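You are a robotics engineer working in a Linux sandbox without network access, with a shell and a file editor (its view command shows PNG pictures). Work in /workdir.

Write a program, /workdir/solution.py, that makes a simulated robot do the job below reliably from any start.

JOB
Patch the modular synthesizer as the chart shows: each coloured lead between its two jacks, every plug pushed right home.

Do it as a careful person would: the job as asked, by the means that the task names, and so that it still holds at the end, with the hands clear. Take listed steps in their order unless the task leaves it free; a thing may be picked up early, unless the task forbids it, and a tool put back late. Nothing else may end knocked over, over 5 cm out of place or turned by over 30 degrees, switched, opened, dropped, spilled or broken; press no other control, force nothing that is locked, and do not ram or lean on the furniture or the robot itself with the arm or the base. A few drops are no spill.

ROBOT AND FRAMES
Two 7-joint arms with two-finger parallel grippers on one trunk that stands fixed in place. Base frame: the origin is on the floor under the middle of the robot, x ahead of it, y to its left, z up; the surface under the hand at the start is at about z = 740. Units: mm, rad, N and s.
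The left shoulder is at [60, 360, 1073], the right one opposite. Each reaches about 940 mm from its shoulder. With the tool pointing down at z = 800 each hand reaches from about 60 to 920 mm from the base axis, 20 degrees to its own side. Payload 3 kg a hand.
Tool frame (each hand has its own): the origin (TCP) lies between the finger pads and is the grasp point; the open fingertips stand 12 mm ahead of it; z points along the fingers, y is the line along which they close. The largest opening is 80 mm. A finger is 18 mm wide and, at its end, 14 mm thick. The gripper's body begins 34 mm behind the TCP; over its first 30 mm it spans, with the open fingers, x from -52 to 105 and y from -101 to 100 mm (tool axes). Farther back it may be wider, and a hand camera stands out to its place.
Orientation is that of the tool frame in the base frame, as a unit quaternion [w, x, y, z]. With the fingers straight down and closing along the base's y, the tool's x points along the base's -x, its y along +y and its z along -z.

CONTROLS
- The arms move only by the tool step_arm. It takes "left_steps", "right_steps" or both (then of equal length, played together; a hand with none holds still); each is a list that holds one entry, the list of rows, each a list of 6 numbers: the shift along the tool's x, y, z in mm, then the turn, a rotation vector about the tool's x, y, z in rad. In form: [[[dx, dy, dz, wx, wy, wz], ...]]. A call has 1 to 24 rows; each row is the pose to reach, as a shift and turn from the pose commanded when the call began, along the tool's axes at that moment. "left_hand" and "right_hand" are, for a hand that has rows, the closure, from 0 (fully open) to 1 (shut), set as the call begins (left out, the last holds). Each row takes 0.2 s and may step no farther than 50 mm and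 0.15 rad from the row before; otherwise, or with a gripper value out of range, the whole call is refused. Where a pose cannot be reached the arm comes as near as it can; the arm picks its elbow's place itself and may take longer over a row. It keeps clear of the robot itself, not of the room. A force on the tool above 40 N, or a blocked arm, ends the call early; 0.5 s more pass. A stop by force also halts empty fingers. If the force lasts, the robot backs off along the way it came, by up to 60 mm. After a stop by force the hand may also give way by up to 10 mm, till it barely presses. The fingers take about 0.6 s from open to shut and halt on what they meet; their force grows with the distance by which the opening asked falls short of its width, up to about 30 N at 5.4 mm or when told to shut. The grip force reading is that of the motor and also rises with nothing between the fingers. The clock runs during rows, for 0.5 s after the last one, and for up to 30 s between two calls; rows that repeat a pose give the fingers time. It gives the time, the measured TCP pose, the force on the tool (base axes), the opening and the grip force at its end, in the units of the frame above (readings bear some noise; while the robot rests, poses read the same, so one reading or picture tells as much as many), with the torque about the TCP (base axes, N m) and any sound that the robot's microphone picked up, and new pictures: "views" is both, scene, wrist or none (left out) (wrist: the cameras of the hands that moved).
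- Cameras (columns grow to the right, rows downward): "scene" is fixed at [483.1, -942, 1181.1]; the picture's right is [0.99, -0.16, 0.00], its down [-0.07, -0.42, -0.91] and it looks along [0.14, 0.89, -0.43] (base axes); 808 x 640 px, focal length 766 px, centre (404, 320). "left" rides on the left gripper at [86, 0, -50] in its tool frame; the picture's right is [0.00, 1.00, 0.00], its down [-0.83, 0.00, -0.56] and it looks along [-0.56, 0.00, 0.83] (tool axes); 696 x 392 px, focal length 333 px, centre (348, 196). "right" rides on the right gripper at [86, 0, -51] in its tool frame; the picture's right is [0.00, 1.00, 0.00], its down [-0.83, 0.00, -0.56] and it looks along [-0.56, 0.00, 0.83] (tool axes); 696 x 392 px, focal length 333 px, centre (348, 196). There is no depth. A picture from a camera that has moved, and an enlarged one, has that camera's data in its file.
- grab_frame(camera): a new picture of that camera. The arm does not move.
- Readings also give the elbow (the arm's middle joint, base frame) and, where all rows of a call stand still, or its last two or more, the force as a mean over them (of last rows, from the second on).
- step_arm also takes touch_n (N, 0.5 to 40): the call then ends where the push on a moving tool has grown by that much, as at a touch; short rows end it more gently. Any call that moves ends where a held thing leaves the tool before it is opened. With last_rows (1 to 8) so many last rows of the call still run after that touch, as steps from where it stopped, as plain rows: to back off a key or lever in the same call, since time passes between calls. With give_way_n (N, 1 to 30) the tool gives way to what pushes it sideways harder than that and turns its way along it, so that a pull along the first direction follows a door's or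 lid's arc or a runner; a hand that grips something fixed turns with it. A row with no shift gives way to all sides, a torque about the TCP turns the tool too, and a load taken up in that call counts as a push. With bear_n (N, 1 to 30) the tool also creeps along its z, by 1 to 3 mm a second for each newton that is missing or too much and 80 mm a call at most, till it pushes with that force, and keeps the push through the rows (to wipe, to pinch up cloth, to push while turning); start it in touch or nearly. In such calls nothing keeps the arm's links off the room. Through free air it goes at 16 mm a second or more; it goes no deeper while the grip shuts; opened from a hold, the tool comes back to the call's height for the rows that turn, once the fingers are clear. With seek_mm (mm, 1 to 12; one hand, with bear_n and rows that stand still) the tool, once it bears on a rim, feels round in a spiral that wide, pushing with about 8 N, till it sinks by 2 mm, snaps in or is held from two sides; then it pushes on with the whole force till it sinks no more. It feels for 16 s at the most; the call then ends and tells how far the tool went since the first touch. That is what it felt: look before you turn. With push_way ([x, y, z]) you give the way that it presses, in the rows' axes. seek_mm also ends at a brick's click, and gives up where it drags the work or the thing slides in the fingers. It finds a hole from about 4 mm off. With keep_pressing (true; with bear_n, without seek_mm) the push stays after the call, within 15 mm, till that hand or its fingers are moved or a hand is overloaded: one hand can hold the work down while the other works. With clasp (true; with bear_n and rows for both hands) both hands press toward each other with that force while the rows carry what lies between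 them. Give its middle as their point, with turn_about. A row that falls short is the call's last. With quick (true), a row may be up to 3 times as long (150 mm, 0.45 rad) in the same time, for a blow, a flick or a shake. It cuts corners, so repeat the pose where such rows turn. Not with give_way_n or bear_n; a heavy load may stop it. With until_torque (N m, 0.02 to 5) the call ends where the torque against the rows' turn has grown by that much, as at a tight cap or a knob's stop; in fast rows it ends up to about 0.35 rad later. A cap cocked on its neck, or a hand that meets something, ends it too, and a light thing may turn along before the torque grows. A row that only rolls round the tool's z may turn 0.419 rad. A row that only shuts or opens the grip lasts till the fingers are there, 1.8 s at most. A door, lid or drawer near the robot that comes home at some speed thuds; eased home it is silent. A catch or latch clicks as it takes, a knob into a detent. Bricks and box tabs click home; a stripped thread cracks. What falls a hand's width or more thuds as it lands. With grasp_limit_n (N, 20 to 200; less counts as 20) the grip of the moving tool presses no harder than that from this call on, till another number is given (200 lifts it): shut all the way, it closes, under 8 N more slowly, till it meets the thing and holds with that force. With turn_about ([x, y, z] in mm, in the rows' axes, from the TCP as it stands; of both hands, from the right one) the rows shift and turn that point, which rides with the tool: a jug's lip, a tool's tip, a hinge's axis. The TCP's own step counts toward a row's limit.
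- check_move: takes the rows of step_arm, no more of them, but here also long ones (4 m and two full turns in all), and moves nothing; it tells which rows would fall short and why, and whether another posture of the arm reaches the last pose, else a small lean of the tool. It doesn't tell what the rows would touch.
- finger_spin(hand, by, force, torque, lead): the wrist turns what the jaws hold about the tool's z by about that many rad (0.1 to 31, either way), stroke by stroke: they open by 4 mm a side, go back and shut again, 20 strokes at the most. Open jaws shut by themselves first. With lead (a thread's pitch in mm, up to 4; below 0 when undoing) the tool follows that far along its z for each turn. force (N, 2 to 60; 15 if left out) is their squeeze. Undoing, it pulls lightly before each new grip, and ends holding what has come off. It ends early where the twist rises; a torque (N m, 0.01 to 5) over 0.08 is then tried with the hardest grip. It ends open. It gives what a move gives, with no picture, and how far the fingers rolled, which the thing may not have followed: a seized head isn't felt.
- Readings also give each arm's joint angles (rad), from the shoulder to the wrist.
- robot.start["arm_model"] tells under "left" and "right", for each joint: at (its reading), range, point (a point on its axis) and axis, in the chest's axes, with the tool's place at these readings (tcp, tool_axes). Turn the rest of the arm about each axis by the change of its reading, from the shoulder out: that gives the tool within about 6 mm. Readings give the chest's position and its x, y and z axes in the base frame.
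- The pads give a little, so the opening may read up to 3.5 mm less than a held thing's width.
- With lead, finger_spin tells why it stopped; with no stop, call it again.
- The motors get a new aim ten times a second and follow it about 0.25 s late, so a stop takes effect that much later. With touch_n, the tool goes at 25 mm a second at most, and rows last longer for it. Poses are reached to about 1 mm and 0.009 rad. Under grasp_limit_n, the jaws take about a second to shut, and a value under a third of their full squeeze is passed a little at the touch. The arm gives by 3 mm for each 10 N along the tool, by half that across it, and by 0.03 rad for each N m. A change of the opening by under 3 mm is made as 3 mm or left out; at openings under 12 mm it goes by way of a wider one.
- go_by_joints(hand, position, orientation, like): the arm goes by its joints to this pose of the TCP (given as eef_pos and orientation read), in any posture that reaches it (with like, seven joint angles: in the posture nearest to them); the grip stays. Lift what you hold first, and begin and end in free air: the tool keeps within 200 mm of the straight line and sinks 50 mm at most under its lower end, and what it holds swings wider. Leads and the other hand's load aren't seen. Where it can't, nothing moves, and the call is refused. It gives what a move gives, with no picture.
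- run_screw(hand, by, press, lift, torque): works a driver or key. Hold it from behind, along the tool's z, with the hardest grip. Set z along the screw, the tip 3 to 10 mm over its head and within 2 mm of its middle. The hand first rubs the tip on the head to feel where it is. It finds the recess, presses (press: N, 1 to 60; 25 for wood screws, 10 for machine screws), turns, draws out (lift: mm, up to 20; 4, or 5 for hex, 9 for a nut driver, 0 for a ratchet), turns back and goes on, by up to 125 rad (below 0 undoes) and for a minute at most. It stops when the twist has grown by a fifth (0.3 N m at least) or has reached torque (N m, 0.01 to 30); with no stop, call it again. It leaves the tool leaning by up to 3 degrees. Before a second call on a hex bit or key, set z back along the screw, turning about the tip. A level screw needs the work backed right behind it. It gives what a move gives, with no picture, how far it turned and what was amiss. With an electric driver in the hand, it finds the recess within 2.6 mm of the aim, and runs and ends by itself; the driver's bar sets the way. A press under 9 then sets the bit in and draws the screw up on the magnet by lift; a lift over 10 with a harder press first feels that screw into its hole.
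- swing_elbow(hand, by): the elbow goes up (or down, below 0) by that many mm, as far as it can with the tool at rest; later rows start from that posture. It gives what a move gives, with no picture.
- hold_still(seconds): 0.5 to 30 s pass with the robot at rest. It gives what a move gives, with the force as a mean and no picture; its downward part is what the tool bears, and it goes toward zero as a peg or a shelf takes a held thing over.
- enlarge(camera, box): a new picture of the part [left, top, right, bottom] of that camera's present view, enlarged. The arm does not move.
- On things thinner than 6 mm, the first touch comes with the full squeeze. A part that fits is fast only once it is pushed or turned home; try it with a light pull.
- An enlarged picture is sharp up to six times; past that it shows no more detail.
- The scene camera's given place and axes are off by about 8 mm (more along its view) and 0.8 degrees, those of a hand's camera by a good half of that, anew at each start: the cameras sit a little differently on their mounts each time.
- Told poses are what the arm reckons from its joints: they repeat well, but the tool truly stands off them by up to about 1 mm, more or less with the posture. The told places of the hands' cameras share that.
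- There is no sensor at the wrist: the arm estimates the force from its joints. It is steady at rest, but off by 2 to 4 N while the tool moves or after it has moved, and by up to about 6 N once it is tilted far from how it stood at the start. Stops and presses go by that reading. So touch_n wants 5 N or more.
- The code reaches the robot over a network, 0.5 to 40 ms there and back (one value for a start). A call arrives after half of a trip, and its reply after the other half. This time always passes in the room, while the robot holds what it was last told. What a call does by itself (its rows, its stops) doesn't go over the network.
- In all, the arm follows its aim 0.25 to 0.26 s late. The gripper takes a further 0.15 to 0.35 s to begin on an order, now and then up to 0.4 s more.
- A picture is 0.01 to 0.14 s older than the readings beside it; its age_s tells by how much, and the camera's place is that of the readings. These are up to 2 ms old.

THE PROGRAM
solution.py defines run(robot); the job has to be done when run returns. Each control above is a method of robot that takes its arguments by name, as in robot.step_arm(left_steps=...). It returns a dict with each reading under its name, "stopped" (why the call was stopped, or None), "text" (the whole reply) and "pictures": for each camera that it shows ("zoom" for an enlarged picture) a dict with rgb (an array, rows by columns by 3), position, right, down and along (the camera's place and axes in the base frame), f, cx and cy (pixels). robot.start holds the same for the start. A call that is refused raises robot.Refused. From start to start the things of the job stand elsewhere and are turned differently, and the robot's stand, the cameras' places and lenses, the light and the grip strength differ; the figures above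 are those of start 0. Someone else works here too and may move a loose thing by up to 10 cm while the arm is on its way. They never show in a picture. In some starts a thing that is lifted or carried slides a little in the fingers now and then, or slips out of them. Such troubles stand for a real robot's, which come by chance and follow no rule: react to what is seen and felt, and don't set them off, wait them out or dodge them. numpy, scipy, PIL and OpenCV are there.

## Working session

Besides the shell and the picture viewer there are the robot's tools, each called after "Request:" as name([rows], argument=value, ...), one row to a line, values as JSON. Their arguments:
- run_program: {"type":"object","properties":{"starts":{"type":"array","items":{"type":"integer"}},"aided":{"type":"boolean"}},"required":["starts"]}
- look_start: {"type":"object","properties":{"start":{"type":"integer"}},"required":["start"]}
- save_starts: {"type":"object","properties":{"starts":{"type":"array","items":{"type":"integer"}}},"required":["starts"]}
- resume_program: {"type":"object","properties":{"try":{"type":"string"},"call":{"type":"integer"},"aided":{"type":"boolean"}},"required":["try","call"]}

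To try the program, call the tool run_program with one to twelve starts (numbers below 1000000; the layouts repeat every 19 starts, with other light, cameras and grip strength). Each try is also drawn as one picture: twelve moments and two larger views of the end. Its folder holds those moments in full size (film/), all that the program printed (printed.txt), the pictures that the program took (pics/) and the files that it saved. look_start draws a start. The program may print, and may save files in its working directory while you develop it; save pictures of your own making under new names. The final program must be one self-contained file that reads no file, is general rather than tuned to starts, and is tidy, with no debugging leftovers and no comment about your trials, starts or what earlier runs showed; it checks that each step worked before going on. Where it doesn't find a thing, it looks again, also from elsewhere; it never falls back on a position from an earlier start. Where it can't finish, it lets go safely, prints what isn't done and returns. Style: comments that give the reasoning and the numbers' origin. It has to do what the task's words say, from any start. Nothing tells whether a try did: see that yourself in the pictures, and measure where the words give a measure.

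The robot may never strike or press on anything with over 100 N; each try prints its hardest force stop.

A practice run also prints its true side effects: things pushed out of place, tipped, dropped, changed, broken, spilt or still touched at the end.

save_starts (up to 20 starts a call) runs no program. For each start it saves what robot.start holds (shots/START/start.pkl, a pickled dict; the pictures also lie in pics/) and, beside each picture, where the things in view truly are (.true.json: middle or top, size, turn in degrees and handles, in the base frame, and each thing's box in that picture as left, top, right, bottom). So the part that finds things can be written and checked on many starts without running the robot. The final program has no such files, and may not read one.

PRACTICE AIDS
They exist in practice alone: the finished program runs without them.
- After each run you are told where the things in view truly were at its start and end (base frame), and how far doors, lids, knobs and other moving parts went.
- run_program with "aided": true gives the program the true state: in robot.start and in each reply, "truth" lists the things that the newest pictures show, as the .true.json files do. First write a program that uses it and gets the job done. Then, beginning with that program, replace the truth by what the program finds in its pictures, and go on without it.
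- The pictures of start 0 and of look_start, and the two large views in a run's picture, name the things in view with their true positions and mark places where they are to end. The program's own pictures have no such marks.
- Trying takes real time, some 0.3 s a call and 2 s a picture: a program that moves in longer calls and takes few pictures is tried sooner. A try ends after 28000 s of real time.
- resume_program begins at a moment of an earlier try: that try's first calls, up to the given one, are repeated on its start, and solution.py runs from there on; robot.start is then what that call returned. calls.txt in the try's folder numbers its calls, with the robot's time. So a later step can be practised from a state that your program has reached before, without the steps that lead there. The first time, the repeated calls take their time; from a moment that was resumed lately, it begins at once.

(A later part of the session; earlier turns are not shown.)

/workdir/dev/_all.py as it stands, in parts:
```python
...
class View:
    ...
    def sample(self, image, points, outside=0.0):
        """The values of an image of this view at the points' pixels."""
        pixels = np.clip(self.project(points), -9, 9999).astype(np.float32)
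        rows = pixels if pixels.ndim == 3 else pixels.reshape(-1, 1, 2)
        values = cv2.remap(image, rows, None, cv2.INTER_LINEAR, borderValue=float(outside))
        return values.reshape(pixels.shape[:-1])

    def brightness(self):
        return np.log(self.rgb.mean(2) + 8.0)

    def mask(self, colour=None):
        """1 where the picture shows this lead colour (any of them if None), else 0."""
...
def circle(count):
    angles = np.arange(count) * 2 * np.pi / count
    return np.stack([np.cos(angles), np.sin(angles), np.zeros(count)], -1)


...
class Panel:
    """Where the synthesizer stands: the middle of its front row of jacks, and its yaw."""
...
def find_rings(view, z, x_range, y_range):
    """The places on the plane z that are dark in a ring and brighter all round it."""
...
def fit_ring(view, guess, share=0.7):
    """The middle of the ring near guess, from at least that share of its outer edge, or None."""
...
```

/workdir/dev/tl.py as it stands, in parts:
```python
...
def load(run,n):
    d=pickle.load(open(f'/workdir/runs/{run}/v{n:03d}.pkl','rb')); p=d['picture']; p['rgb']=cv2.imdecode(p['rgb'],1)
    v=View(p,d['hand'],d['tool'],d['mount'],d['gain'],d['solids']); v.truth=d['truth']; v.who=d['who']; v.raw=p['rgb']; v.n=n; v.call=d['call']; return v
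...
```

```bash
cd /workdir; cat src/g_scene.py; sed -n 1,330p src/h_job.py
```

```text
# ---------------------------------------------------------------------------- the loose leads

class Scene:
    """What views from above show of the leads: the places each covers, and its lying plugs."""

    def __init__(self, views, panel, begun):
        self.views, self.panel, self.begun = views, panel, begun
        self.on_table, self.on_panel, self._plugs = {}, {}, {}
        for colour in HUES:
            low, high = [], []
            for view in views:
                pixels = np.argwhere(view.mask(colour))[:, ::-1]
                rays = np.array([view.on_plane(pixels, z) for z in
                                 np.linspace(panel.table + CORD_RADIUS, panel.z + CORD_RADIUS, 6)])
                gaps = panel.distance(rays)
                low.append(rays[0][(gaps.min(0) > 3) & panel.in_work_area(rays[0])])
                high.append(rays[-1][gaps[-1] < -16])  # inside the cheeks, which are brown
            self.on_table[colour], self.on_panel[colour] = np.vstack(low), np.vstack(high)

    def plugs(self, colour):
        """The lead's plugs that lie on the table or the panel, each from the view that fits best."""
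        if colour not in self._plugs:
            found = [plug for view in self.views for plug in find_plugs(view, colour, self.panel.table)
                     if self.panel.distance(plug.front) > 0 and self.panel.in_work_area(plug.front)]
            if self.lies_on_panel(colour):
                found += [plug for view in self.views for plug in find_plugs(view, colour, self.panel.z)
                          if self.panel.distance(plug.front) < -16 and plug.match > 0.75]
            self._plugs[colour] = []
            for plug in sorted(found, key=lambda plug: -plug.match):
                if all(np.linalg.norm(plug.middle - known.middle) > 18 for known in self._plugs[colour]):
                    self._plugs[colour].append(plug)
        return self._plugs[colour][:2]

    def lies_on_panel(self, colour):
        return colour not in self.begun and len(self.on_panel[colour]) > 100  # pixels: 30 mm of cord

    def room(self, colour, points):
        """How near the other leads come to the points; more than 40 mm counts as 40."""
        others = np.vstack([self.on_table[other] for other in HUES if other != colour])
        if len(others) < 5:
            return 40.0
        # The fifth nearest, since single pixels may be grain.
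        return min(cKDTree(others[:, :2]).query(np.atleast_2d(points)[:, :2], 5)[0][:, -1].min(), 40.0)

    def pinned(self, colour):
        """Whether the lead comes so close to the case that it may run on underneath."""
        return colour not in self.begun and (self.panel.distance(self.on_table[colour]) < 12).sum() > 3


def find_wall(view, z):
    """The y at which the table ends on the left; a wall stands there, within the elbow's reach."""
    x = view.place[0]  # the camera looks straight down
    points = grid((x - 100, x + 60), (470, 700), z, 2.0)
    profile = np.median(view.sample(view.brightness(), points), axis=0)
    profile = profile[view.inside(points, 2).all(0)]
    steps = np.abs(profile[4:] - profile[:-4])
    return points[0, steps.argmax() + 2 if steps.max() > 0.1 else len(profile) - 1, 1]


def cord_near(points, point):
    """The middle and the way of the stretch of cord within 12 mm of point, or None."""
    near = points[np.linalg.norm(points - point, axis=1) < 12]
    if len(near) < 12:
        return None
    _, spread, ways = np.linalg.svd(near - near.mean(0), full_matrices=False)
    return (near.mean(0), ways[0]) if spread[0] > 1.8 * spread[1] else None


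class Grasp:
    """Fingers down round a point of a lead over a floor; way is where the camera's side then points.

    A skew turns the hand away from that. It needs a wider opening, and the closing jaws then turn
    the lead into line.
    """

    def __init__(self, hand, point, way, skew, floor, radius=CORD_RADIUS):
        self.hand, self.skew, self.floor, self.plug = hand, skew, floor, None
        self.point, self.way = np.array(point, float), unit(at_height(way, 0))
        # The hand leans with a tipped plug, up to where its camera comes near the table.
        slope = np.degrees(np.arcsin(way[2]))
        self.axes = upright(heading(-self.way) + skew, np.clip(slope, -15, 15) * (abs(slope) > 6))
        self.opening = 20 + 22 * np.tan(np.radians(abs(skew)))
        z, lowest = point[2] - radius + FINGERTIP, floor + np.abs(self.axes[2]) @ [9, 0, FINGERTIP]
        self.hovers = z > lowest + 3
        self.place = point + self.axes[:, 2] / self.axes[2, 2] * ((z if self.hovers else lowest) - point[2])

    def footprint(self):
        half = self.opening / 2 + 14
        return self.place + grid((-9, 10), (-half, half + 1), 0, 3).reshape(-1, 3) @ self.axes.T


class PlugGrasp(Grasp):
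    """A grasp this far back from a plug's front face, the camera on the pin's side (1) or not (-1)."""

    def __init__(self, hand, plug, back, facing, skew, floor):
        super().__init__(hand, plug.front - back * plug.way, facing * plug.way, skew, floor, BODY_RADIUS)
        self.plug, self.back, self.facing = plug, back, facing

    def moved_to(self, plug, skew):
        return PlugGrasp(self.hand, plug, self.back, self.facing, skew, self.floor)


# ---------------------------------------------------------------------------- the job

# The giver's fingers, 18 mm wide, cover this much of a plug's body; the inserter's tips stop
# 4.5 mm short of them, which is more than the two arms' errors together.
GIVER_COVER, FINGER_GAP = 8.5, 4.5
OFFER_TILT = 40.0  # of the offered plug from the vertical: both wrists stay well inside their range
TAKE_LEAN = 10.0  # of the inserter from the plug's axis: keeps its camera off the giver's body
HANG = 345.0  # over the table, a lead held by one plug hangs free
ROUNDS, TRIES_PER_LEAD = 60, 12


class Job:
    def __init__(self, robot):
        self.arms = Arms(robot)
        self.panel = self.plan = self.chart = self.scene = None
        self.seated = set()  # the jacks that have their plug
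        self.colour = self.holder = self.grasp = None  # the lead in work, who has it, and from where
        self.tries = dict.fromkeys(HUES, 0)
        self.missed = []  # places of grasps that led to nothing since the last that did
        self.doubt = False  # whether a plug that was in may have come out

    # ------------------------------------------------------------------------ looking

    def look_from(self, place, yaw, lean, panel=None):
        """Both hands look from one pose, mirrored, if they reach it; yaw turns the camera outward."""
        origin, axes = (panel.origin, panel.axes) if panel else (np.zeros(3), np.eye(3))
        goals = {hand: (origin + axes @ np.multiply(place, [1, SIDE[hand], 1]),
                        axes @ upright(-SIDE[hand] * yaw, lean)) for hand in HANDS}
        goals = {hand: goal for hand, goal in goals.items() if self.arms.spare_reach(hand, *goal) > 0}
        if goals:
            self.arms.move(goals, 230, opening=0)  # shut fingers hide least
        return [self.arms.look(hand) for hand in goals]

    def find_panel(self):
        """Find the jacks' pattern, then fit it and the cameras' mounts from nearer by."""
        arms, z = self.arms, TABLE_Z + CASE_HEIGHT
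        rings = np.empty((0, 3))
        for place, lean in (((680, 200, 1030), 34), ((660, 150, 980), 10), ((540, 150, 980), 25),
                            ((720, 250, 980), 10)):
            for view in self.look_from(place, 0, lean):
                arms.gain[view.hand] = arms.gain[view.hand] * white_balance(view.rgb)
                rings = np.vstack([rings, find_rings(view, z, (400, 950), (-450, 450))])
            panel = match_panel(rings, z)
            if panel:
                break
        else:
            raise Trouble("the synthesizer was not found")
        # Different turns and leans are what tell a camera's mounting error from the panel's place.
        views = [view for pose in (((-40, 160, 110), 0, -10), ((10, 160, 130), 0, 30),
                                   ((10, 160, 120), 85, 10), ((10, 160, 140), 170, 30),
                                   ((30, 170, 110), 170, -5))
                 for view in self.look_from(*pose, panel)]
        panel, mounts, misfit = calibrate(views, panel)
        if misfit > 0.5:  # pixels
            raise Trouble("the pictures of the panel do not agree")
        self.panel, self.plan, arms.mount = panel, panel_plan(views, panel), mounts

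    def find_chart(self):
        """Read the chart: a reading with every colour stands, any other must come out twice."""
        readings = []
        for place, lean in (((-130, 160, 390), -22), ((-130, 200, 330), -30), ((-60, 150, 350), -15)):
            for view in self.look_from(place, 5, lean, self.panel):
                tiles = [self.arms.enlarge(view.hand, (column, 225), 278) for column in (170, 348, 526)]
                chart = read_chart(tiles)
                if chart and (len(chart) == len(HUES) or chart in readings):
                    self.chart = chart
                    return
                readings.append(chart)
        raise Trouble("the chart could not be read")

    def survey(self, colours):
        """Look over the table, from more and more places until each lead has shown a plug."""
        arms, views = self.arms, []
        x = np.clip(self.panel.origin[0] - 50, 560, 680)
        for number, pose in enumerate((((x, 260, 1050), 0, 34), ((620, 260, 1050), 0, 0),
                                       ((440, 160, 1050), 0, 34), ((640, 330, 1000), 80, 25))):
            views += self.look_from(*pose)
            if number == 0:
                self.panel = track_panel(views, self.panel, self.plan)
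                if arms.wall == np.inf:
                    arms.wall = find_wall(views[0], self.panel.table)
            begun = [colour for colour in self.chart if self.anchor(colour) is not None]
            self.scene = Scene(views, self.panel, begun)
            shown = [len(self.scene.plugs(colour)) for colour in colours]
            wanted = [len(self.open_jacks(colour)) if number == 0 else 1 for colour in colours]
            if np.all(np.array(shown) >= wanted):
                break

    # ------------------------------------------------------------------------ planning

    def open_jacks(self, colour):
        return [jack for jack in self.chart[colour] if jack not in self.seated]

    def anchor(self, colour):
        """The jack that holds one plug of this lead, or None."""
        return next((jack for jack in self.chart[colour] if jack in self.seated), None)

    def clear(self, place, axes, gap=7):
        """Whether a hand on the table keeps off the wall, the case and the plugs that are in."""
        panel = self.panel
        if place[1] > self.arms.wall - 125:  # the forearm bulges that far
            return False
        if place[2] > panel.z and panel.distance(place) < 0:
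            return panel.local(place)[0] < KNOBS_X - 30
        points = place + UNDERSIDE @ axes.T
        low = points[points[:, 2] < panel.z + BODY + SLEEVE + 10]
        return (np.all(panel.distance(points[points[:, 2] < panel.z + 7]) > gap)
                and all(np.all(np.linalg.norm((low - panel.jacks[jack])[:, :2], axis=1) > gap + BODY_RADIUS)
                        for jack in self.seated))

    def grasp_cost(self, colour, grasp):
        """The lower the better; infinite if the hand can't get there."""
        above = grasp.place + 80 * UP
        if (min(self.arms.spare_reach(grasp.hand, place, grasp.axes) for place in (grasp.place, above)) < 5
                or not self.clear(grasp.place, grasp.axes)):
            return np.inf
        crowded = np.clip(6 - self.scene.room(colour, grasp.footprint()), 0, 4)
        missed = sum(np.linalg.norm(grasp.point - point) < 12 for point in self.missed)
        cramped = max(grasp.place[1] - self.arms.wall + 180, -SIDE[grasp.hand] * grasp.place[1] - 60, 0)
        return abs(grasp.skew) / 20 + crowded + 3 * missed + cramped / 100

    def insertion_axes(self, hand, jack, cord_heading, way, spare=0):
        """How the hand best stands over a jack with the plug upright, or None if it can't.

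        The cord leaves the fingers on the side away from the camera and should point to where the
        rest of the lead is. way is the plug's axis in the tool.
        """
        sine = np.cross(way, UP)
        lean = from_rotvec(unit(sine) * np.arcsin(np.linalg.norm(sine)))
        place = self.panel.jacks[jack] + 25 * UP
        best = (np.inf, None)
        for yaw in range(-180, 180, 10):
            axes = upright(yaw) @ lean
            _, twist, strain = self.arms.attitude(hand, place, axes)
            if self.arms.spare_reach(hand, place, axes) > spare and abs(twist - cord_heading) < best[0]:
                best = (abs(twist - cord_heading), axes)
        return best[1]

    def cord_heading(self, hand, jack, anchor):
        """Where a plug's cord should point: to the robot, or a little in front of the other plug."""
        if anchor is None:
            return -SIDE[hand] * 180
        toward = heading(self.panel.jacks[anchor] - self.panel.jacks[jack])
        return toward + 30 * np.sign(toward)

    def best_way(self, colour, plugs, jacks, anchor):
        """The cheapest (cost, grasp, jack) that brings one of the plugs into one of the jacks."""
        best = (np.inf, None, None)
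        for inserter, jack in itertools.product(HANDS, jacks):
            if self.insertion_axes(inserter, jack, 0, UP, 10) is None:
                continue
            # Working from the inserter's own side across, the cord trails behind its hand.
            other, = set(self.chart[colour]) - {jack}
            outward = SIDE[inserter] * (JACK_XY[jack, 1] - JACK_XY[other, 1]) > 0
            awkward = outward != (anchor is None)
            for plug, skew in itertools.product(plugs, (0, 15, -15, 30, -30)):
                grasp = PlugGrasp(OTHER[inserter], plug, GIVER_COVER - 9, 1, skew, self.panel.floor(plug.front))
                cost = self.grasp_cost(colour, grasp) + 0.5 * awkward + 1 - plug.match
                best = min(best, (cost, grasp, jack), key=lambda way: way[0])
        return best

    def best_hold(self, colour):
        """The cheapest (cost, grasp) that gets hold of the lead at all, by a plug or by its cord."""
        grasps = [PlugGrasp(hand, plug, BODY / 2, facing, skew, self.panel.floor(plug.front))
                  for plug in self.scene.plugs(colour) for hand in HANDS for facing in (1, -1)
                  for skew in (0, 20, -20, 40, -40)]
        best = min(((self.grasp_cost(colour, grasp), grasp) for grasp in grasps),
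                   key=lambda hold: hold[0], default=(np.inf, None))
        if best[0] < 2 or self.anchor(colour) is not None:
            return best
        for points in (self.scene.on_table[colour], self.scene.on_panel[colour]):
            for point in points[::len(points) // 30 + 1]:
                stretch = cord_near(points, point)
                for hand, sign, skew in itertools.product(HANDS, (1, -1), (0, 30, -30, 55, -55)):
                    if stretch:
                        grasp = Grasp(hand, stretch[0], sign * stretch[1], skew, self.panel.floor(point))
                        cost = self.grasp_cost(colour, grasp) + 2 + 2 * (point[2] > self.panel.z)
                        best = min(best, (cost, grasp), key=lambda hold: hold[0])
        return best

    def landing(self, colour, anchor, hold=None):
        """The best place for a lead's loose plug while its other plug is in the jack anchor.

        There a giver can get it and, if given, the grasp hold can lay it down.
        """
        other, = set(self.chart[colour]) - {anchor}
        best = (np.inf, None)
        for angle in np.arange(-50, 51, 10):
            way = level(180 + self.panel.yaw + angle)
            # The cord goes 50 mm up from the plug and 130 down, which leaves this much to lie flat.
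            plug = Plug(at_height(self.panel.jacks[anchor] + 215 * way, self.panel.table + BODY_RADIUS), way)
            line = plug.front - np.arange(-40, 61, 10)[:, None] * way
            cost = (min(self.best_way(colour, [plug], [other], anchor)[0], 9)
                    + abs(angle) / 40 - self.scene.room(colour, line) / 10)
            if hold:
                cost += min(self.grasp_cost(colour, hold.moved_to(plug, 0)), 20)
            best = min(best, (cost, plug), key=lambda landing: landing[0])
        return best[1]

    def choose(self, colours):
        """The lead to do next, with (grasp, jack); jack is None if it must be laid anew first.

        Loops hang forward over the front row, so that row is filled first. A lead that lies on the
        panel or under the case goes before all, and one with another lead across its plugs waits.
        """
        plans = []
        for colour in colours:
            anchor = self.anchor(colour)
            cost, grasp, jack = self.best_way(colour, self.scene.plugs(colour),
                                              self.open_jacks(colour), anchor)
            if cost > 2.5:
                hold_cost, hold = self.best_hold(colour)
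                if hold_cost + 2.5 < cost:
                    cost, grasp, jack = hold_cost + 0.5, hold, None
            if cost > 6 and anchor is not None:
                grasp = None
            cost += 1.5 * sum(JACK_XY[jack, 0] > 0 for jack in self.chart[colour])
            cost += 0.7 * max(self.tries[colour] - 2, 0)
            cost -= 6 * self.scene.lies_on_panel(colour) + 2 * self.scene.pinned(colour)
            plans.append((cost, colour, grasp, jack))
        return min(plans, key=lambda plan: plan[0])[1:]

    # ------------------------------------------------------------------------ picking up

    def park(self, hand):
        """Get an empty hand out of the other's way."""
        place = np.array([430, min(self.arms.wall - 170, 440) if hand == "left" else -470, 1150])
        if np.linalg.norm(self.arms.pose(hand)[0] - place) > 20:
            self.arms.unwind(hand, place, upright(0, 10))

    def rise(self, hand, z):
        """Straight up out of whatever is round the fingers, then on to the height z."""
        arms = self.arms
        place = arms.pose(hand)[0]
        arms.go(hand, place + 45 * UP, speed=90)
        arms.go(hand, arms.within_reach(hand, at_height(place, z)), speed=150)

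    def aim(self, colour, grasp):
        """Look from both sides of the grasp and correct it: the lead may have been moved meanwhile."""
        arms, hand, views = self.arms, grasp.hand, []
        for side in (-35, 35):
            place = arms.within_reach(hand, grasp.place + 70 * UP + side * grasp.axes[:, 1], grasp.axes)
            arms.go(hand, place, grasp.axes, opening=grasp.opening)
            views.append(arms.look(hand))
        if grasp.plug:
            plug = locate_plug(views, colour, grasp.plug, grasp.floor)
            grasp = plug and grasp.moved_to(plug, grasp.skew)
            log("    aimed", plug and (plug.front, plug.way * 57, round(plug.match, 2), grasp.hovers))
        else:
            points = [view.on_plane(np.argwhere(view.mask(colour))[:, ::-1], grasp.point[2]) for view in views]
            stretch = cord_near(np.vstack(points), grasp.point)
            grasp = stretch and Grasp(hand, stretch[0], grasp.way, grasp.skew, grasp.floor)
        if not grasp:
            raise Trouble(f"the {colour} lead is not where it was")
        if not self.clear(grasp.place, grasp.axes, 3):
            raise Trouble(f"the {colour} lead is too close to the case")
        return grasp

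    def straddle(self, colour, grasp):
        """Bring the open fingers down, one on each side of the lead.

        If one of them lands on something, as on the lead's other plug, they come down in front of
        the pin instead and slide back along the plug, which pushes its neighbour away.
        """
        arms, hand = self.arms, grasp.hand
        past_pin = grasp.back + PIN + 9 + 8 if grasp.plug else None  # half a finger, and 8 to spare
        for run_up in (0, past_pin, past_pin + 25) if grasp.plug else (0,):
            grasp = self.aim(colour, grasp)
            place = grasp.place + (run_up and run_up * unit(at_height(grasp.plug.way, 0)))
            if not self.clear(place, grasp.axes, 3):
                break
            arms.go(hand, place + 45 * UP, grasp.axes, speed=110)
            arms.go(hand, place + 15 * UP, speed=80)
            arms.go(hand, place - (0 if grasp.hovers else 4) * UP, speed=15, touch_n=6)
            z = arms.pose(hand)[0][2]
            if z < place[2] + 2.4:  # on a cord it would be 4 mm
                if run_up:
                    arms.go(hand, at_height(place, z + 1.2), speed=25)
                    arms.go(hand, at_height(grasp.place, z + 1.2), speed=30)
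                return grasp
        raise Trouble(f"the fingers find no room beside the {colour} lead")

    def pick(self, colour, grasp):
        """Take hold of a lead, and lift it unless its other plug is in. Returns the grasp as made."""
        arms, hand = self.arms, grasp.hand
        self.park(OTHER[hand])
        arms.go(hand, grasp.place + 190 * UP, grasp.axes)  # over the loops that stand on the panel
        self.missed.append(grasp.point)
        grasp = self.straddle(colour, grasp)
        width = arms.grip(hand, 0)
        if not (8.5 if grasp.plug else 0.7) < width < 12.5:
            arms.grip(hand, grasp.opening)
            raise Trouble(f"the fingers closed to {width:.1f} mm, which is not the {colour} lead")
        self.holder, self.grasp = hand, grasp
        if self.scene.pinned(colour) and grasp.floor < self.panel.z - 10:
            self.hold_case(OTHER[hand], grasp.place)
            self.draw_out(grasp)
            self.lift(hand, stay=True)
            self.rise(OTHER[hand], self.panel.z + 200)
            self.park(OTHER[hand])
        if self.anchor(colour) is None:
            self.lift(hand)
        return grasp

    def hold_case(self, hand, beside):
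        """Press the case down, since a cord that is caught under it can drag it along.

        The shut fingers go between the jacks and the knobs, on a seam of the 68 mm modules that is
        a hand's breadth away from the other hand, which is at beside.
        """
        arms, panel = self.arms, self.panel
        seam = np.clip(SIDE[hand] * panel.local(beside)[1] + 200, 0, 136)
        spot = panel.origin + panel.axes @ [65, SIDE[hand] * 68 * np.ceil(seam / 68), FINGERTIP]
        arms.go(hand, spot + 150 * UP, upright(panel.yaw), opening=0)
        arms.go(hand, spot + 4 * UP, speed=90)
        arms.step({hand: [np.zeros(6)] * 10}, bear_n=18, keep_pressing=True)

    def draw_out(self, grasp):
        """Draw a lead out from under the case, low and along its plug: across, the grip is weak."""
        arms, hand = self.arms, grasp.hand
        start = arms.pose(hand)[0] + 14 * UP  # over the other leads' plugs
        away = heading(grasp.way) if grasp.plug and grasp.way[0] < 0 else 180
        best = (-np.inf, start)
        for swerve in (0, 15, -15, 30, -30, 50, -50):
            # Pulled by one end, a loop 130 mm deep needs twice that.
            for length in range(20, 261, 20):
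                place = start + length * level(away + swerve)
                if not (self.clear(place, grasp.axes) and place[0] > 260
```

```bash
cd /workdir; sed -n 331,700p src/h_job.py
```

```text
                        and min(SIDE[hand] * start[1] - 20, 40) < SIDE[hand] * place[1] < 520
                        and arms.spare_reach(hand, place, grasp.axes) > -30):
                    break
                best = max(best, (length - abs(swerve), place), key=lambda pull: pull[0])
        arms.go(hand, start, speed=60)
        arms.go(hand, best[1], speed=90)

    def lift(self, hand, stay=False):
        """Lift a lead till it hangs free and, unless told to stay, bring it in front of the case."""
        arms = self.arms
        x, y, _ = arms.pose(hand)[0]
        y = SIDE[hand] * np.clip(SIDE[hand] * y, -80, 450)
        place = arms.within_reach(hand, (max(x, 420), y, self.panel.table + HANG))
        front = min(place[0], self.panel.jacks[:, 0].min() - 100)
        for goal in (place,) if stay else (place, (front, *place[1:])):
            if np.linalg.norm(arms.pose(hand)[0] - goal) > 10:
                arms.go(hand, goal, speed=150)

    def put_down(self, hand, place, axes):
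        """Take what the hand holds to this place on the table, and let go of it there."""
        arms, table = self.arms, self.panel.table
        arms.go(hand, at_height(place, table + 65), axes, speed=130)
        arms.go(hand, at_height(place, table + 16), speed=25, touch_n=6)
        arms.grip(hand, 30)
        self.holder = None
        arms.go(hand, at_height(place, table + 220))

    def lay_out(self, hand, colour):
        """Lay the lead across the free table in front of the case, its far plug toward a giver."""
        front = self.panel.jacks[:, 0].min()
        lines = [np.linspace([front - ahead, -80 * SIDE[hand], 0], [front - ahead, 220 * SIDE[hand], 0], 16)
                 for ahead in (160, 130, 190, 220)]
        line = max(lines, key=lambda line: self.scene.room(colour, line))
        if SIDE[hand] * self.panel.jacks[list(self.chart[colour]), 1].sum() < 0:
            line = line[::-1]  # this hand will be the giver
        self.arms.unwind(hand, at_height(line[0], self.panel.table + HANG), upright(0))
        self.put_down(hand, line[-1], upright(0))

    def drag_out(self, colour, grasp):
        """Lay the loose plug of a lead whose other plug is in where a giver gets it."""
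        laid = grasp.moved_to(self.landing(colour, self.anchor(colour), grasp), 0)
        self.arms.go(grasp.hand, grasp.place + 70 * UP, speed=100)
        self.put_down(grasp.hand, laid.place, laid.axes)

    # ------------------------------------------------------------------------ handing over

    def hand_over(self, giver, colour):
        """The other hand takes the plug from behind. Returns its pose in that hand."""
        arms, inserter, anchor = self.arms, OTHER[giver], self.anchor(colour)
        if anchor is None:
            point = np.array([min(self.panel.origin[0] - 130, 540), 0.0, self.panel.table + HANG])
        else:
            # In front of the plug that is in, and near enough for the cord to stay slack.
            point = self.panel.origin + self.panel.axes @ [-115, JACK_XY[anchor, 1] + 40 * SIDE[giver], 140]
            point[1] = SIDE[giver] * min(SIDE[giver] * point[1], 100)
            arms.go(giver, arms.pose(giver)[0] + [15, 0, 130], speed=150)
        outward = SIDE[giver] * unit(np.cross(UP, point))  # square to the way from the trunk
        sine, cosine = np.sin(np.radians(OFFER_TILT)), np.cos(np.radians(OFFER_TILT))
        way, normal = outward * sine - UP * cosine, outward * cosine + UP * sine
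        offer = np.stack([way, np.cross(way, normal), -normal], 1)
        take = np.stack([normal, np.cross(way, normal), way], 1) @ turn("y", TAKE_LEAN)
        meant = np.array([GIVER_COVER - 9, 0, FINGERTIP - BODY_RADIUS])  # the plug's front, in the giver
        arms.unwind(giver, point - offer @ meant, offer)
        offered = arms.pose(giver)
        expected = Plug(meant, [1, 0, 0]).carried_by(offered)

        # Two views with one orientation: what is left of the mount's error then nearly cancels.
        views = []
        for side in (-100, 100):
            arms.go(inserter, expected.front + take @ [0, side * np.sign(take[0, 1]), -125], take, opening=32)
            views.append(arms.look(inserter, expected.middle, 90))

        def doubts(plug):  # the jaws centre the plug; it can only slide or swing between them
            seen = plug.seen_from(offered)
            return [*(seen.front - meant) / [8, 2.5, 4], *seen.way[1:] / [0.05, 0.25]]

        guesses = [Plug(meant + [slid, 0, 0], [1, 0, swung]).carried_by(offered)
                   for slid in (0, 5, -5) for swung in (0, 0.25)]
        plug = max((fit_plug(views, colour, guess, doubts, 5.0) for guess in guesses),
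                   key=lambda plug: plug.match)
        cover = plug.seen_from(offered).front[0] + 9
        log("    offered", round(plug.match, 2), plug.seen_from(offered).front, plug.seen_from(offered).way * 57)
        if plug.match < 0.5 or cover > 14.5 or plug.way @ way < np.cos(np.radians(20)):
            raise Trouble(f"the {colour} plug does not sit right in the {giver} hand")

        # The pads then touch the body from 5 mm ahead of the TCP, 7 mm to either side.
        back = max(cover, GIVER_COVER) + FINGER_GAP + 7
        place = plug.front - back * plug.way - 5 * take[:, 2]
        arms.go(inserter, place - 45 * way + 15 * normal)  # from above: the cord droops below
        arms.go(inserter, place - 8 * way + 3 * normal, speed=60)
        arms.go(inserter, place, speed=20, touch_n=8)
        held = plug.seen_from(arms.pose(inserter))
        width = arms.grip(inserter, 0)
        if not 8.5 < width < 12.0 or held.front[2] > 31:
            arms.grip(inserter, 32)
            arms.go(inserter, place - 100 * way)
            raise Trouble(f"the {inserter} hand did not get the {colour} plug")
        self.holder = inserter
        arms.grip(giver, 30)
        arms.go(giver, arms.pose(giver)[0] + 100 * normal + 50 * way, speed=120)
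        self.park(giver)
        return Plug(held.front * [1, 0, 1], held.way * [1, 0, 1])

    # ------------------------------------------------------------------------ plugging in

    def trail(self, hand, colour, jack, held):
        """Bring the first plug over its jack so that the second lies down where a giver gets it."""
        arms, landing = self.arms, self.landing(colour, jack)
        wanted = -SIDE[hand] * 180 + wrap(heading(landing.way) - 180)
        axes = self.insertion_axes(hand, jack, wanted, held.way)
        if axes is None:
            raise Trouble(f"the {hand} hand can't reach the {colour} jack")
        arms.go(hand, at_height(landing.front - 15 * landing.way, self.panel.table + HANG), axes, speed=150)
        arms.go(hand, at_height(landing.front - 15 * landing.way, self.panel.table + HANG - 50), speed=100)
        return axes

    def see_held(self, view, colour, held):
        """The plug's pose in the hand. The jaws centre it; it can only slide or swing between them."""
        def doubts(plug):
            seen = plug.seen_from(view.tool)
            shift = seen.middle - held.middle
            slid = shift @ held.way
            return [slid / 4, *(shift - slid * held.way) / 0.7, *(seen.way - held.way) / 0.05]

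        guesses = [Plug(held.front + slid * held.way, held.way) for slid in (0, 4, -4)]
        plug = max((fit_plug([view], colour, guess.carried_by(view.tool), doubts) for guess in guesses),
                   key=lambda plug: plug.match)
        if plug.match < 0.4 and self.arms.opening(view.hand) < 8:
            raise Trouble(f"the {colour} plug is no longer in the hand")
        return plug.seen_from(view.tool) if plug.match > 0.4 else held

    def see_jack(self, view, jack):
        """The jack's place by its own ring, else by the rings round it, else by the panel's fit."""
        jacks = self.panel.jacks
        sighted = {index: pixel for index, pixel in zip(*sight_jacks(view, self.panel))
                   if index not in self.seated}
        offsets = {index: view.on_plane(pixel, self.panel.z) - jacks[index] for index, pixel in sighted.items()}
        return jacks[jack] + offsets.get(jack, np.median(list(offsets.values()) or [0.0], axis=0))

    def insert(self, hand, colour, jack, held, axes):
        arms = self.arms
        arms.go(hand, self.panel.jacks[jack] + 70 * UP - axes @ held.tip, axes, speed=110)  # over the plugs
        panel, self.panel = self.panel, track_panel([arms.look(hand)], self.panel, self.plan)
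        target, snaps = self.panel.jacks[jack], arms.count("snap")
        if self.panel is not panel:
            arms.go(hand, target + 70 * UP - axes @ held.tip, speed=80)
        for attempt in range(4):
            arms.go(hand, target + 16 * UP - axes @ held.tip, axes, speed=80)
            view = arms.look(hand, target + 15 * UP, 130)
            held, target = self.see_held(view, colour, held), self.see_jack(view, jack)
            now = arms.pose(hand)[1]
            arms.go(hand, target + 3 * UP - now @ held.tip, speed=40)
            arms.call("step_arm", **{hand + "_steps": [[[0.0] * 6] * 4]}, bear_n=12,
                      seek_mm=4 + attempt, push_way=(-UP @ now).tolist())
            view = arms.look(hand, target + 10 * UP, 80)
            held = self.see_held(view, colour, held)
            miss = held.carried_by(view.tool).tip - target
            log("    insert", colour, jack, "snap", arms.count("snap") > snaps, "proud", round(miss[2] + PIN, 2), "off", miss, "match", round(held.match, 2))
            if -PIN - 4 < miss[2] < -2.5 and np.linalg.norm(miss[:2]) < 4:
                break
        else:
            arms.go(hand, arms.pose(hand)[0] + 70 * UP, speed=80)
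            raise Trouble(f"the {colour} plug did not go into its jack")
        proud = miss[2] + PIN
        arms.press(hand, HOME_FORCE if arms.count("snap") > snaps else 24, proud + 3, arms.force(hand))
        arms.grip(hand, 19)
        self.holder = None
        self.seated.add(jack)
        log("NOTE pressed", arms.count("snap") > snaps)
        if arms.count("snap") == snaps:
            self.press_home(hand, target, min(proud, 5))
        self.rise(hand, self.panel.z + 195)

    def press_home(self, hand, jack_place, proud):
        """Push on a standing plug's shoulder with the fingers shut round its sleeve: that can't slide."""
        arms = self.arms
        axes = upright(heading(-arms.pose(hand)[1][:, 0]))
        arms.go(hand, jack_place + (max(proud, 0) + BODY + FINGERTIP + 1.5) * UP, axes, speed=60, opening=19)
        unloaded = arms.force(hand)
        arms.grip(hand, 0)
        arms.press(hand, 30, proud + 6, unloaded)
        arms.grip(hand, 19)
        log("NOTE home", arms.heard[-1:])

    def reach_over(self, jack):
        """Bring the nearer hand over a plug that is in, fingers open. Returns it and its axes."""
        arms, target = self.arms, self.panel.jacks[jack]
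        hand = "left" if target[1] > 0 else "right"
        axes = self.insertion_axes(hand, jack, -SIDE[hand] * 180, turn("y", -TAKE_LEAN)[:, 2])
        if axes is None:
            raise Trouble("no hand reaches the jack")
        self.park(OTHER[hand])
        arms.go(hand, target + [-30, 0, 170], axes, opening=22)
        arms.go(hand, target + 75 * UP - 5 * axes[:, 2], speed=100)
        return hand, axes

    def unplug(self, colour, jack):
        """Pull a lead's one plug out again and lift the lead. Returns the hand and the plug in it."""
        arms, target = self.arms, self.panel.jacks[jack]
        hand, axes = self.reach_over(jack)
        place = target + (GIVER_COVER + FINGER_GAP + 7) * UP - 5 * axes[:, 2]
        arms.go(hand, place, speed=25, touch_n=10)
        held = Plug(target, -UP).seen_from(arms.pose(hand))
        if not 8.5 < arms.grip(hand, 0) < 12.5:
            self.doubt = True
            raise Trouble(f"the {colour} plug could not be gripped in its jack")
        self.holder = hand
        self.seated.discard(jack)
        arms.go(hand, place + 30 * UP, speed=30)
        self.lift(hand)
        return hand, held

    def check_plugs(self):
        """Look at the plugs that are in: from behind, where no cord hangs, then from the front.

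        One that is out is to be done again, one that stands proud is pressed home. Returns whether
        all were right.
        """
        unsure = {jack: colour for colour, pair in self.chart.items() for jack in pair if jack in self.seated}
        proud, places, shown = {}, {}, dict.fromkeys(unsure, 0.0)
        for pose in (((50, 150, 130), 180, 5), ((-50, 150, 130), 0, 0), ((20, 200, 130), 110, 5)):
            for view in self.look_from(*pose, self.panel) if unsure else ():
                for jack in [jack for jack in unsure if SIDE[view.hand] * JACK_XY[jack, 1] > -30]:
                    colour, place = unsure[jack], self.see_jack(view, jack)
                    close = self.arms.look(view.hand, place + 15 * UP, 90)
                    plug = fit_standing(close, colour, place)
                    axis = place + np.arange(4.0, BODY)[:, None] * UP
                    shown[jack] = max(shown[jack], close.sample(close.mask(colour), axis).mean())
                    log("    check", jack, colour, round(plug.match, 2), plug.front - place, round(shown[jack], 2))
                    if plug.match > 0.6:
                        proud[jack], places[jack] = plug.front[2] - self.panel.z, place
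                        del unsure[jack]
        out = {jack for jack in unsure if shown[jack] < 0.4}
        self.seated -= out
        self.doubt = False
        loose = [jack for jack in proud if proud[jack] > 2.0]
        for jack in loose:
            hand = self.reach_over(jack)[0]
            self.press_home(hand, places[jack], proud[jack])
            self.rise(hand, self.panel.z + 195)
        return not out and not loose

    # ------------------------------------------------------------------------ the whole

    def advance(self, colours):
        """One round: plug one plug in, or lay one lead where that will be possible."""
        begun = [colour for colour in colours if self.anchor(colour) is not None]
        colours = begun[:1] or colours
        self.survey(colours)
        colour, grasp, jack = self.choose(colours)
        self.colour, anchor = colour, self.anchor(colour)
        self.tries[colour] += 1
        log("ROUND", colour, "anchor", anchor, "jack", jack, grasp and (grasp.hand, grasp.point, round(heading(grasp.way)), grasp.skew, bool(grasp.plug)), "pinned", self.scene.pinned(colour))
        if grasp is None and anchor is None:
            raise Trouble(f"the {colour} lead lies nowhere that a hand can take it")
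        if grasp is None:
            jack = anchor
            hand, held = self.unplug(colour, jack)
            anchor = None
        else:
            grasp = self.pick(colour, grasp)
            if jack is None:
                return self.lay_out(grasp.hand, colour) if anchor is None else self.drag_out(colour, grasp)
            hand, held = OTHER[grasp.hand], self.hand_over(grasp.hand, colour)
        if anchor is None:
            axes = self.trail(hand, colour, jack, held)
        else:
            axes = self.insertion_axes(hand, jack, self.cord_heading(hand, jack, anchor), held.way)
            if axes is None:
                raise Trouble(f"the {hand} hand can't reach the {colour} jack")
        self.insert(hand, colour, jack, held, axes)

    def withdraw(self, hand):
        """Put down what the hand holds, or just open it, and get it up and out of the way."""
        arms = self.arms
        place, axes = arms.pose(hand)
        if hand == self.holder and arms.opening(hand) > 0.7:
            anchor = self.anchor(self.colour)
            if anchor is None:
                self.lift(hand)
                self.lay_out(hand, self.colour)
            elif hand == self.grasp.hand:  # back the way it came, which untwists the cord
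                if place[2] > self.grasp.place[2] + 130:
                    arms.unwind(hand, self.grasp.place + 130 * UP, self.grasp.axes)
                self.put_down(hand, self.grasp.place, self.grasp.axes)
            else:
                arms.go(hand, at_height(place, max(place[2], self.panel.z + 110)), speed=80)
                ahead = -self.panel.axes[:, 0]
                arms.unwind(hand, self.panel.jacks[anchor] + 140 * ahead + 110 * UP, upright(0))
                self.put_down(hand, self.panel.jacks[anchor] + 205 * ahead, upright(0))
        elif place[2] < 1130:
            arms.grip(hand, max(arms.opening(hand), 20))
            arms.go(hand, place - 50 * axes[:, 2], speed=80)
            arms.go(hand, arms.within_reach(hand, at_height(arms.pose(hand)[0], max(place[2] + 30, 1000))))
        self.park(hand)

    def recover(self):
        """After trouble, free both hands: the empty one first, as it may be in the other's way."""
        for hand in sorted(HANDS, key=lambda hand: hand == self.holder):
            for _ in range(3):
                try:
                    self.withdraw(hand)
                    break
                except (Trouble, self.arms.robot.Refused) as trouble:
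                    log("TROUBLE in recovery", trouble)
                    self.holder = None if hand == self.holder else self.holder
        self.holder = None

    def left_to_do(self):
        return [colour for colour in self.chart if self.open_jacks(colour)]

    def patch(self):
        """Work through the leads, and stop once a look at all plugs finds nothing to put right."""
        for _ in range(ROUNDS):
            colours = [colour for colour in self.left_to_do() if self.tries[colour] < TRIES_PER_LEAD]
            pops = self.arms.count("pop")
            try:
                if self.doubt or not colours:
                    if self.check_plugs() and not colours:
                        return
                else:
                    self.advance(colours)
                    self.missed.clear()
            except (Trouble, self.arms.robot.Refused) as trouble:
                log("TROUBLE", trouble, "|", [l for l in self.arms.state["text"].splitlines() if not l.startswith(("left_", "right_", "chest"))])
                snap("trouble")
                self.recover()
            self.doubt |= self.arms.count("pop") > pops

    def run(self):
        self.find_panel()
        log("PANEL", self.panel.origin, self.panel.yaw, {h: (m[:3], np.degrees(m[3:])) for h, m in self.arms.mount.items()})
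        self.find_chart()
        self.patch()
        log("WALL", self.arms.wall)
        for hand in HANDS:
            self.park(hand)


def run(robot):
    Job(robot).run()
```

```bash
cd /workdir; cat dev/tl.py dev/ed.py dev/f.sh dev/sum.py; ls runs | tail -12; head -30 runs/017_start9/log.txt | cut -c1-220
```

```text
import pickle,glob,time,sys,os
src=''.join(open(f).read() for f in sorted(glob.glob('/workdir/src/[a-z]_*.py')))
open('/workdir/dev/_all.py','w').write(src)
sys.path.insert(0,'/workdir/dev')
from _all import *
np.set_printoptions(precision=2, suppress=True, linewidth=170)
def old(s,n,gain=None,mount=np.zeros(6)):
    p=pickle.load(open(f'/workdir/runs/008_start{s}/p{n:03d}.pkl','rb'))
    v=View(p,p['cam'],p['pose_'+p['cam']],mount,white_balance(p['rgb']) if gain is None else gain); v.truth=p['truth']; return v
def load(run,n):
    d=pickle.load(open(f'/workdir/runs/{run}/v{n:03d}.pkl','rb')); p=d['picture']; p['rgb']=cv2.imdecode(p['rgb'],1)
    v=View(p,d['hand'],d['tool'],d['mount'],d['gain'],d['solids']); v.truth=d['truth']; v.who=d['who']; v.raw=p['rgb']; v.n=n; v.call=d['call']; return v
def show(ims,cols=2,scale=1.0,out='/workdir/dev/m0.png'):
    L=[]
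    for im in ims:
        if isinstance(im,View):
            t=f'{getattr(im,"n","")} {getattr(im,"who","")} {im.hand}'; im=np.clip(getattr(im,'draw',im.rgb),0,255).astype(np.uint8).copy()
            im=cv2.resize(im,None,fx=scale,fy=scale,interpolation=cv2.INTER_AREA); cv2.putText(im,t,(4,14),0,.45,(255,255,0),1,cv2.LINE_AA)
        else: im=cv2.resize(np.clip(im,0,255).astype(np.uint8),None,fx=scale,fy=scale,interpolation=cv2.INTER_AREA)
        L.append(im)
    h=max(i.shape[0] for i in L); w=max(i.shape[1] for i in L); M=np.zeros((h*(-(-len(L)//cols)),w*cols,3),np.uint8)
    for k,i in enumerate(L): M[k//cols*h:k//cols*h+i.shape[0],k%cols*w:k%cols*w+i.shape[1]]=i
    cv2.imwrite(out,M[...,::-1])
def mark(v,pts,col=(255,255,255),r=1):
    if not hasattr(v,'draw'): v.draw=np.clip(v.rgb,0,255).astype(np.uint8).copy()
    for u in v.project(np.array(pts).reshape(-1,3)):
        if np.abs(u).max()<5000: cv2.circle(v.draw,(int(round(u[0])),int(round(u[1]))),r,col,-1 if r<3 else 1)
def markplug(v,p):
    pts,nr=outline(v.place,p); s=v.shows(pts+nr); mark(v,pts[s]); mark(v,pts[~s],(255,0,255)); mark(v,[p.tip],(0,255,255),2)
import re
def rounds(run): return open(f'/workdir/runs/{run}/log.txt').read().split('== round')
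def views_of(run,r,who): return [int(x) for x in re.findall(r'v(\d+) \w+ '+who,rounds(run)[r])]
def sub(f,a,b):
    f='/workdir/src/'+f; s=open(f).read(); assert s.count(a)==1,(f,a,s.count(a)); open(f,'w').write(s.replace(a,b))
def between(f,a,b,new):
    f='/workdir/src/'+f; s=open(f).read(); assert s.count(a)==1,(a,s.count(a)); i=s.index(a); j=s.index(b,i) if b else len(s); open(f,'w').write(s[:i]+new+s[j:])
f () 
{ 
    awk -v a=$2 -v b=$3 '/^    c[0-9]+ /{n=substr($1,2)+0; if(n>=a&&n<=b)print}' runs/$1/log.txt | sed -E 's/q=\[[^]]*\]//; s/t=[0-9.]+ //; s/\{.(left|right)_hand.: [0-9.]+\}//; s/stopped (in row [0-9]+ )?\((left|right) hand\): //; s/the force on the tool changed by as much as was asked.*/TOUCH/; s/ +/ /g' | cut -c1-120
}
import sys,re,os
QUIET=not os.environ.get('ALL')
for run in sys.argv[1:]:
    print('####',run)
    out=[];cur=''
    for l in open(f'/workdir/runs/{run}/log.txt'):
        l=l.rstrip()
        if l.startswith('== round'):
            m=re.match(r'== round (\d+) after call (\d+)',l); out.append(cur); cur=f'r{m[1]} c{m[2]}'
        elif l.startswith('ROUND'):
            l=re.sub(r'array\(|\)|\(|,|\'|\[|\]','',l[6:]); l=re.sub(r'\.\d*','',l); l=re.sub(r' +',' ',l).replace('anchor ','a').replace('jack ','j').replace('None','-').replace('pinned False','').replace('pinned True','PIN').replace('True','plug').replace('False','cord').replace('left','L').replace('right','R')
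            cur+=' '+l
        elif l.startswith('TROUBLE'):
            t=l[8:].split(' | ')[0].split(';')[0]
            t=re.sub(r'stopped( in row \d+)? \((\w)\w+ hand\): ',r'\2:',t).replace('the arm was blocked','blk').replace(' (forearm on something outside)','-fore').replace('the force on the tool passed its limit at ','F').replace('in recovery ','rec ').replace('the ','')[:60]
            if not (t.startswith('rec') and 'rec' in cur): cur+=' !! '+t
        elif l.startswith('    insert'):
            m=re.search(r'snap (\w+) proud (\S+)',l); cur+=f' [in {m[1][0]} {m[2]}]'
        elif l.startswith('    check'):
            p=l.split(); m=re.search(r'(\S+)\s*\]',l); 
            if float(p[3])<.6 or abs(float(m[1]))>1.5: cur+=f' (chk {p[1]} m{p[3]} z{m[1]} s{p[-1]})'
        elif l.startswith('NOTE'): cur+=' {'+l[5:]+'}' if l!='NOTE pressed True' else ' ok'
        elif l.startswith(('END','Traceback','WALL','PANEL')): out.append(cur); cur=l[:60]
    out.append(cur); print('\n'.join(o for o in out if o and not (QUIET and re.match(r'r\d+ c\d+ [^!{(]*\[in [^]]*\] ok$',o) and ' j- ' not in o) and not o.startswith(('PANEL','WALL')) and not re.match(r'r\d+ c\d+ !! .:blk',o)))
016_start3
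016_start5
017_start0
017_start10
017_start12
017_start14
017_start17
017_start2
017_start3
017_start5
017_start6
017_start9
    v000 left __init__ f=333
    v001 right __init__ f=333
    c1 t=2.2 look_from L p=[ 680.   199.5 1029.8] F=[-2.8 -0.8 -0.6] op=0.0 q=[0.1 0.8 0.1 0.9 0.1 2.  0.3] ey=309 {'left_hand': 1.0, 'right_hand': 1.0}  
    c1 t=2.2 look_from R p=[ 680.  -200.8 1030.7] F=[-2.2  1.1 -1.9] op=0.0 q=[0.2 0.8 0.1 0.9 0.1 2.  0.2] ey=-306 {'left_hand': 1.0, 'right_hand': 1.0}  
    v002 left find_panel f=333
    v003 right find_panel f=333
    c4 t=6.5 look_from L p=[625.1 212.1 902.5] F=[-2.7  1.2 -1. ] op=0.0 q=[ 0.2  0.3  0.1  2.2 -0.1  0.5  0.3] ey=324 {'left_hand': 1.0, 'right_hand': 1.0}  
    c4 t=6.5 look_from R p=[ 607.9 -107.1  901.2] F=[-2.  -0.5 -1.8] op=0.0 q=[ 0.4  0.3  0.   2.1 -0.2  0.5  0.6] ey=-284 {'left_hand': 1.0, 'right_hand': 1.0}  
    v004 left find_panel f=333
    v005 right find_panel f=333
    c7 t=8.7 look_from L p=[674.  208.8 922.1] F=[-1.5  1.7 -2.1] op=0.0 q=[0.1 0.8 0.1 1.3 0.  1.6 0.2] ey=313 {'left_hand': 1.0, 'right_hand': 1.0}  
    c7 t=8.7 look_from R p=[ 657.9 -110.8  922.6] F=[-2.1  0.9 -1.4] op=0.0 q=[0.3 0.8 0.1 1.2 0.1 1.6 0.4] ey=-280 {'left_hand': 1.0, 'right_hand': 1.0}  
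    v006 left find_panel f=333
    v007 right find_panel f=333
    c10 t=12.4 look_from L p=[675.5 209.1 912.1] F=[-3.4  1.1 -1.4] op=0.0 q=[ 0.   0.5  0.3  1.8 -0.4  0.9 -1. ] ey=333 {'left_hand': 1.0, 'right_hand': 1.0}  
    c10 t=12.4 look_from R p=[ 658.8 -111.1  911.4] F=[-2.2 -0.8 -0.3] op=0.0 q=[ 0.2  0.5  0.3  1.7 -0.3  1.  -0.8] ey=-293 {'left_hand': 1.0, 'right_hand': 1.0}  
    v008 left find_panel f=333
    v009 right find_panel f=333
    c13 t=15.9 look_from L p=[674.8 208.9 931.6] F=[-0.3  0.4 -2.4] op=0.0 q=[-0.1  0.3  0.3  2.1 -1.   0.3 -1.9] ey=354 {'left_hand': 1.0, 'right_hand': 1.0}  
    c13 t=15.9 look_from R p=[ 657.6 -110.   932.2] F=[-1.6 -0.1 -3.6] op=0.0 q=[ 0.1  0.4  0.3  2.1 -1.   0.5 -1.7] ey=-313 {'left_hand': 1.0, 'right_hand': 1.0}  
    v010 left find_panel f=333
    v011 right find_panel f=333
    c16 t=18.0 look_from L p=[694.9 217.6 902.2] F=[-0.6 -0.7 -1. ] op=0.0 q=[-0.3  0.6  0.6  1.7 -0.4  1.  -2.6] ey=385 {'left_hand': 1.0, 'right_hand': 1.0}  
    c16 t=18.0 look_from R p=[ 677.8 -121.4  901.8] F=[-1.4  1.8 -1.6] op=0.0 q=[-0.1  0.6  0.6  1.7 -0.3  1.  -2.4] ey=-345 {'left_hand': 1.0, 'right_hand': 1.0}  
    v012 left find_panel f=333
    v013 right find_panel f=333
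PANEL [657.1  52.  792.9] -3.6216563487989513 {'left': (array([ 0.,  0., -0.]), array([-0.,  0.,  0.])), 'right': (array([-0.1,  1.1, -1.9]), array([-0. ,  0.2, -0.1]))}
    c19 t=25.2 look_from L p=[ 616.7  218.7 1043. ] F=[-1.3  1.5 -1.9] op=0.0 q=[-0.3  0.   0.5  2.1 -0.   0.8 -1.3] ey=343 {'left_hand': 1.0, 'right_hand': 1.0}  
    c19 t=25.2 look_from R p=[ 598.2 -110.4 1042.4] F=[-1.5  0.7 -3.2] op=0.0 q=[ 0.   0.1  0.4  2.1 -0.1  0.8 -0.9] ey=-323 {'left_hand': 1.0, 'right_hand': 1.0}  
    c20 t=28.5 look_from L p=[ 537.6  220.6 1183.3] F=[-2.3  1.4 -0.9] op=0.0 q=[-0.3 -0.5  0.6  2.3  0.3  0.9 -0.1] ey=290 {'left_hand': 1.0, 'right_hand': 1.0}  
```

```bash
cd /workdir/dev; cat > t13.py <<'E'
from tl import *
run='017_start9'
panel=Panel([657.1,52,792.9],-3.62)
for n in range(4,14):
    v=load(run,n)
    low, high = panel.jacks.min(0) - 30, panel.jacks.max(0) + 30
    rings = find_rings(v, panel.z, (low[0], high[0]), (low[1], high[1]))
    misses, indices = cKDTree(panel.jacks).query(rings)
    out=[]
    for ring,miss,i in zip(rings,misses,indices):
        if miss>14: continue
        ways, radii = circle(48), np.arange(3.6, 9.0, 0.1)
        b,c=v.brightness(),v.mask()
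        pts=ring+ways[:,None]*radii[:,None]
        rise = cv2.GaussianBlur(v.sample(b, pts), (15, 1), 2.5); rise = rise[:, 8:] - rise[:, :-8]
        edge = radii[4:-4][rise.argmax(1)]
        out.append(f"{i}:m{miss:.0f} rise{np.median(rise.max(1)):.2f} col{(v.sample(c,pts,1).max(1)>=.5).mean():.1f} r{np.median(edge):.1f} {'ok' if fit_ring(v,ring) is not None else 'NO'}")
    print(n,v.hand,len(rings),' | '.join(out[:6]))
E
python3 t13.py
```

```text
4 left 19 8:m6 rise0.36 col0.0 r5.4 NO | 6:m2 rise0.33 col0.0 r5.4 NO | 5:m1 rise0.38 col0.0 r5.3 NO | 1:m4 rise0.37 col0.0 r5.3 NO | 0:m6 rise0.37 col0.0 r5.3 NO | 9:m7 rise0.29 col0.0 r5.4 NO
5 right 16 15:m2 rise0.37 col0.0 r5.7 ok | 12:m2 rise0.38 col0.0 r5.7 ok | 11:m3 rise0.37 col0.0 r5.6 ok | 8:m4 rise0.41 col0.0 r5.5 ok | 14:m1 rise0.32 col0.0 r5.6 ok | 13:m2 rise0.32 col0.0 r5.6 ok
6 left 30 8:m6 rise0.40 col0.0 r5.4 NO | 6:m3 rise0.35 col0.0 r5.4 NO | 5:m2 rise0.39 col0.0 r5.5 NO | 1:m4 rise0.37 col0.0 r5.4 NO | 0:m5 rise0.36 col0.0 r5.4 NO | 9:m8 rise0.41 col0.0 r5.4 NO
7 right 35 15:m2 rise0.33 col0.0 r5.8 ok | 12:m1 rise0.36 col0.0 r5.8 ok | 11:m1 rise0.35 col0.0 r5.8 ok | 8:m2 rise0.41 col0.0 r5.7 ok | 6:m3 rise0.39 col0.0 r5.7 ok | 14:m1 rise0.38 col0.0 r5.7 ok
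8 left 15 5:m6 rise0.35 col0.0 r5.3 NO | 1:m5 rise0.34 col0.0 r5.5 NO | 0:m6 rise0.42 col0.0 r5.4 NO | 0:m9 rise0.09 col0.0 r5.3 NO | 7:m7 rise0.08 col0.0 r5.6 NO | 4:m8 rise0.35 col0.0 r5.3 NO
9 right 24 15:m2 rise0.45 col0.0 r5.7 ok | 12:m2 rise0.35 col0.0 r5.7 ok | 11:m3 rise0.34 col0.0 r5.6 ok | 14:m1 rise0.44 col0.0 r5.7 ok | 13:m2 rise0.40 col0.0 r5.7 ok | 10:m2 rise0.35 col0.0 r5.7 ok
10 left 28 6:m10 rise0.32 col0.0 r5.4 NO | 5:m9 rise0.36 col0.0 r5.4 NO | 1:m5 rise0.39 col0.0 r5.4 NO | 0:m3 rise0.38 col0.0 r5.4 NO | 1:m14 rise0.14 col0.0 r5.1 NO | 1:m13 rise0.11 col0.0 r5.2 NO
11 right 26 15:m2 rise0.33 col0.0 r5.9 ok | 12:m2 rise0.40 col0.0 r5.8 ok | 11:m2 rise0.35 col0.0 r5.7 ok | 8:m1 rise0.39 col0.0 r5.7 ok | 6:m1 rise0.38 col0.0 r5.7 ok | 14:m1 rise0.32 col0.0 r5.7 ok
12 left 21 6:m12 rise0.31 col0.0 r5.3 NO | 5:m10 rise0.35 col0.0 r5.2 NO | 1:m6 rise0.36 col0.0 r5.4 NO | 0:m4 rise0.38 col0.0 r5.3 NO | 4:m11 rise0.39 col0.0 r5.4 NO | 3:m8 rise0.41 col0.0 r5.4 NO
13 right 26 15:m1 rise0.38 col0.0 r5.7 ok | 12:m1 rise0.37 col0.0 r5.7 ok | 11:m1 rise0.36 col0.0 r5.6 ok | 8:m1 rise0.36 col0.0 r5.5 ok | 6:m1 rise0.28 col0.0 r5.6 ok | 14:m1 rise0.47 col0.0 r5.8 ok
```

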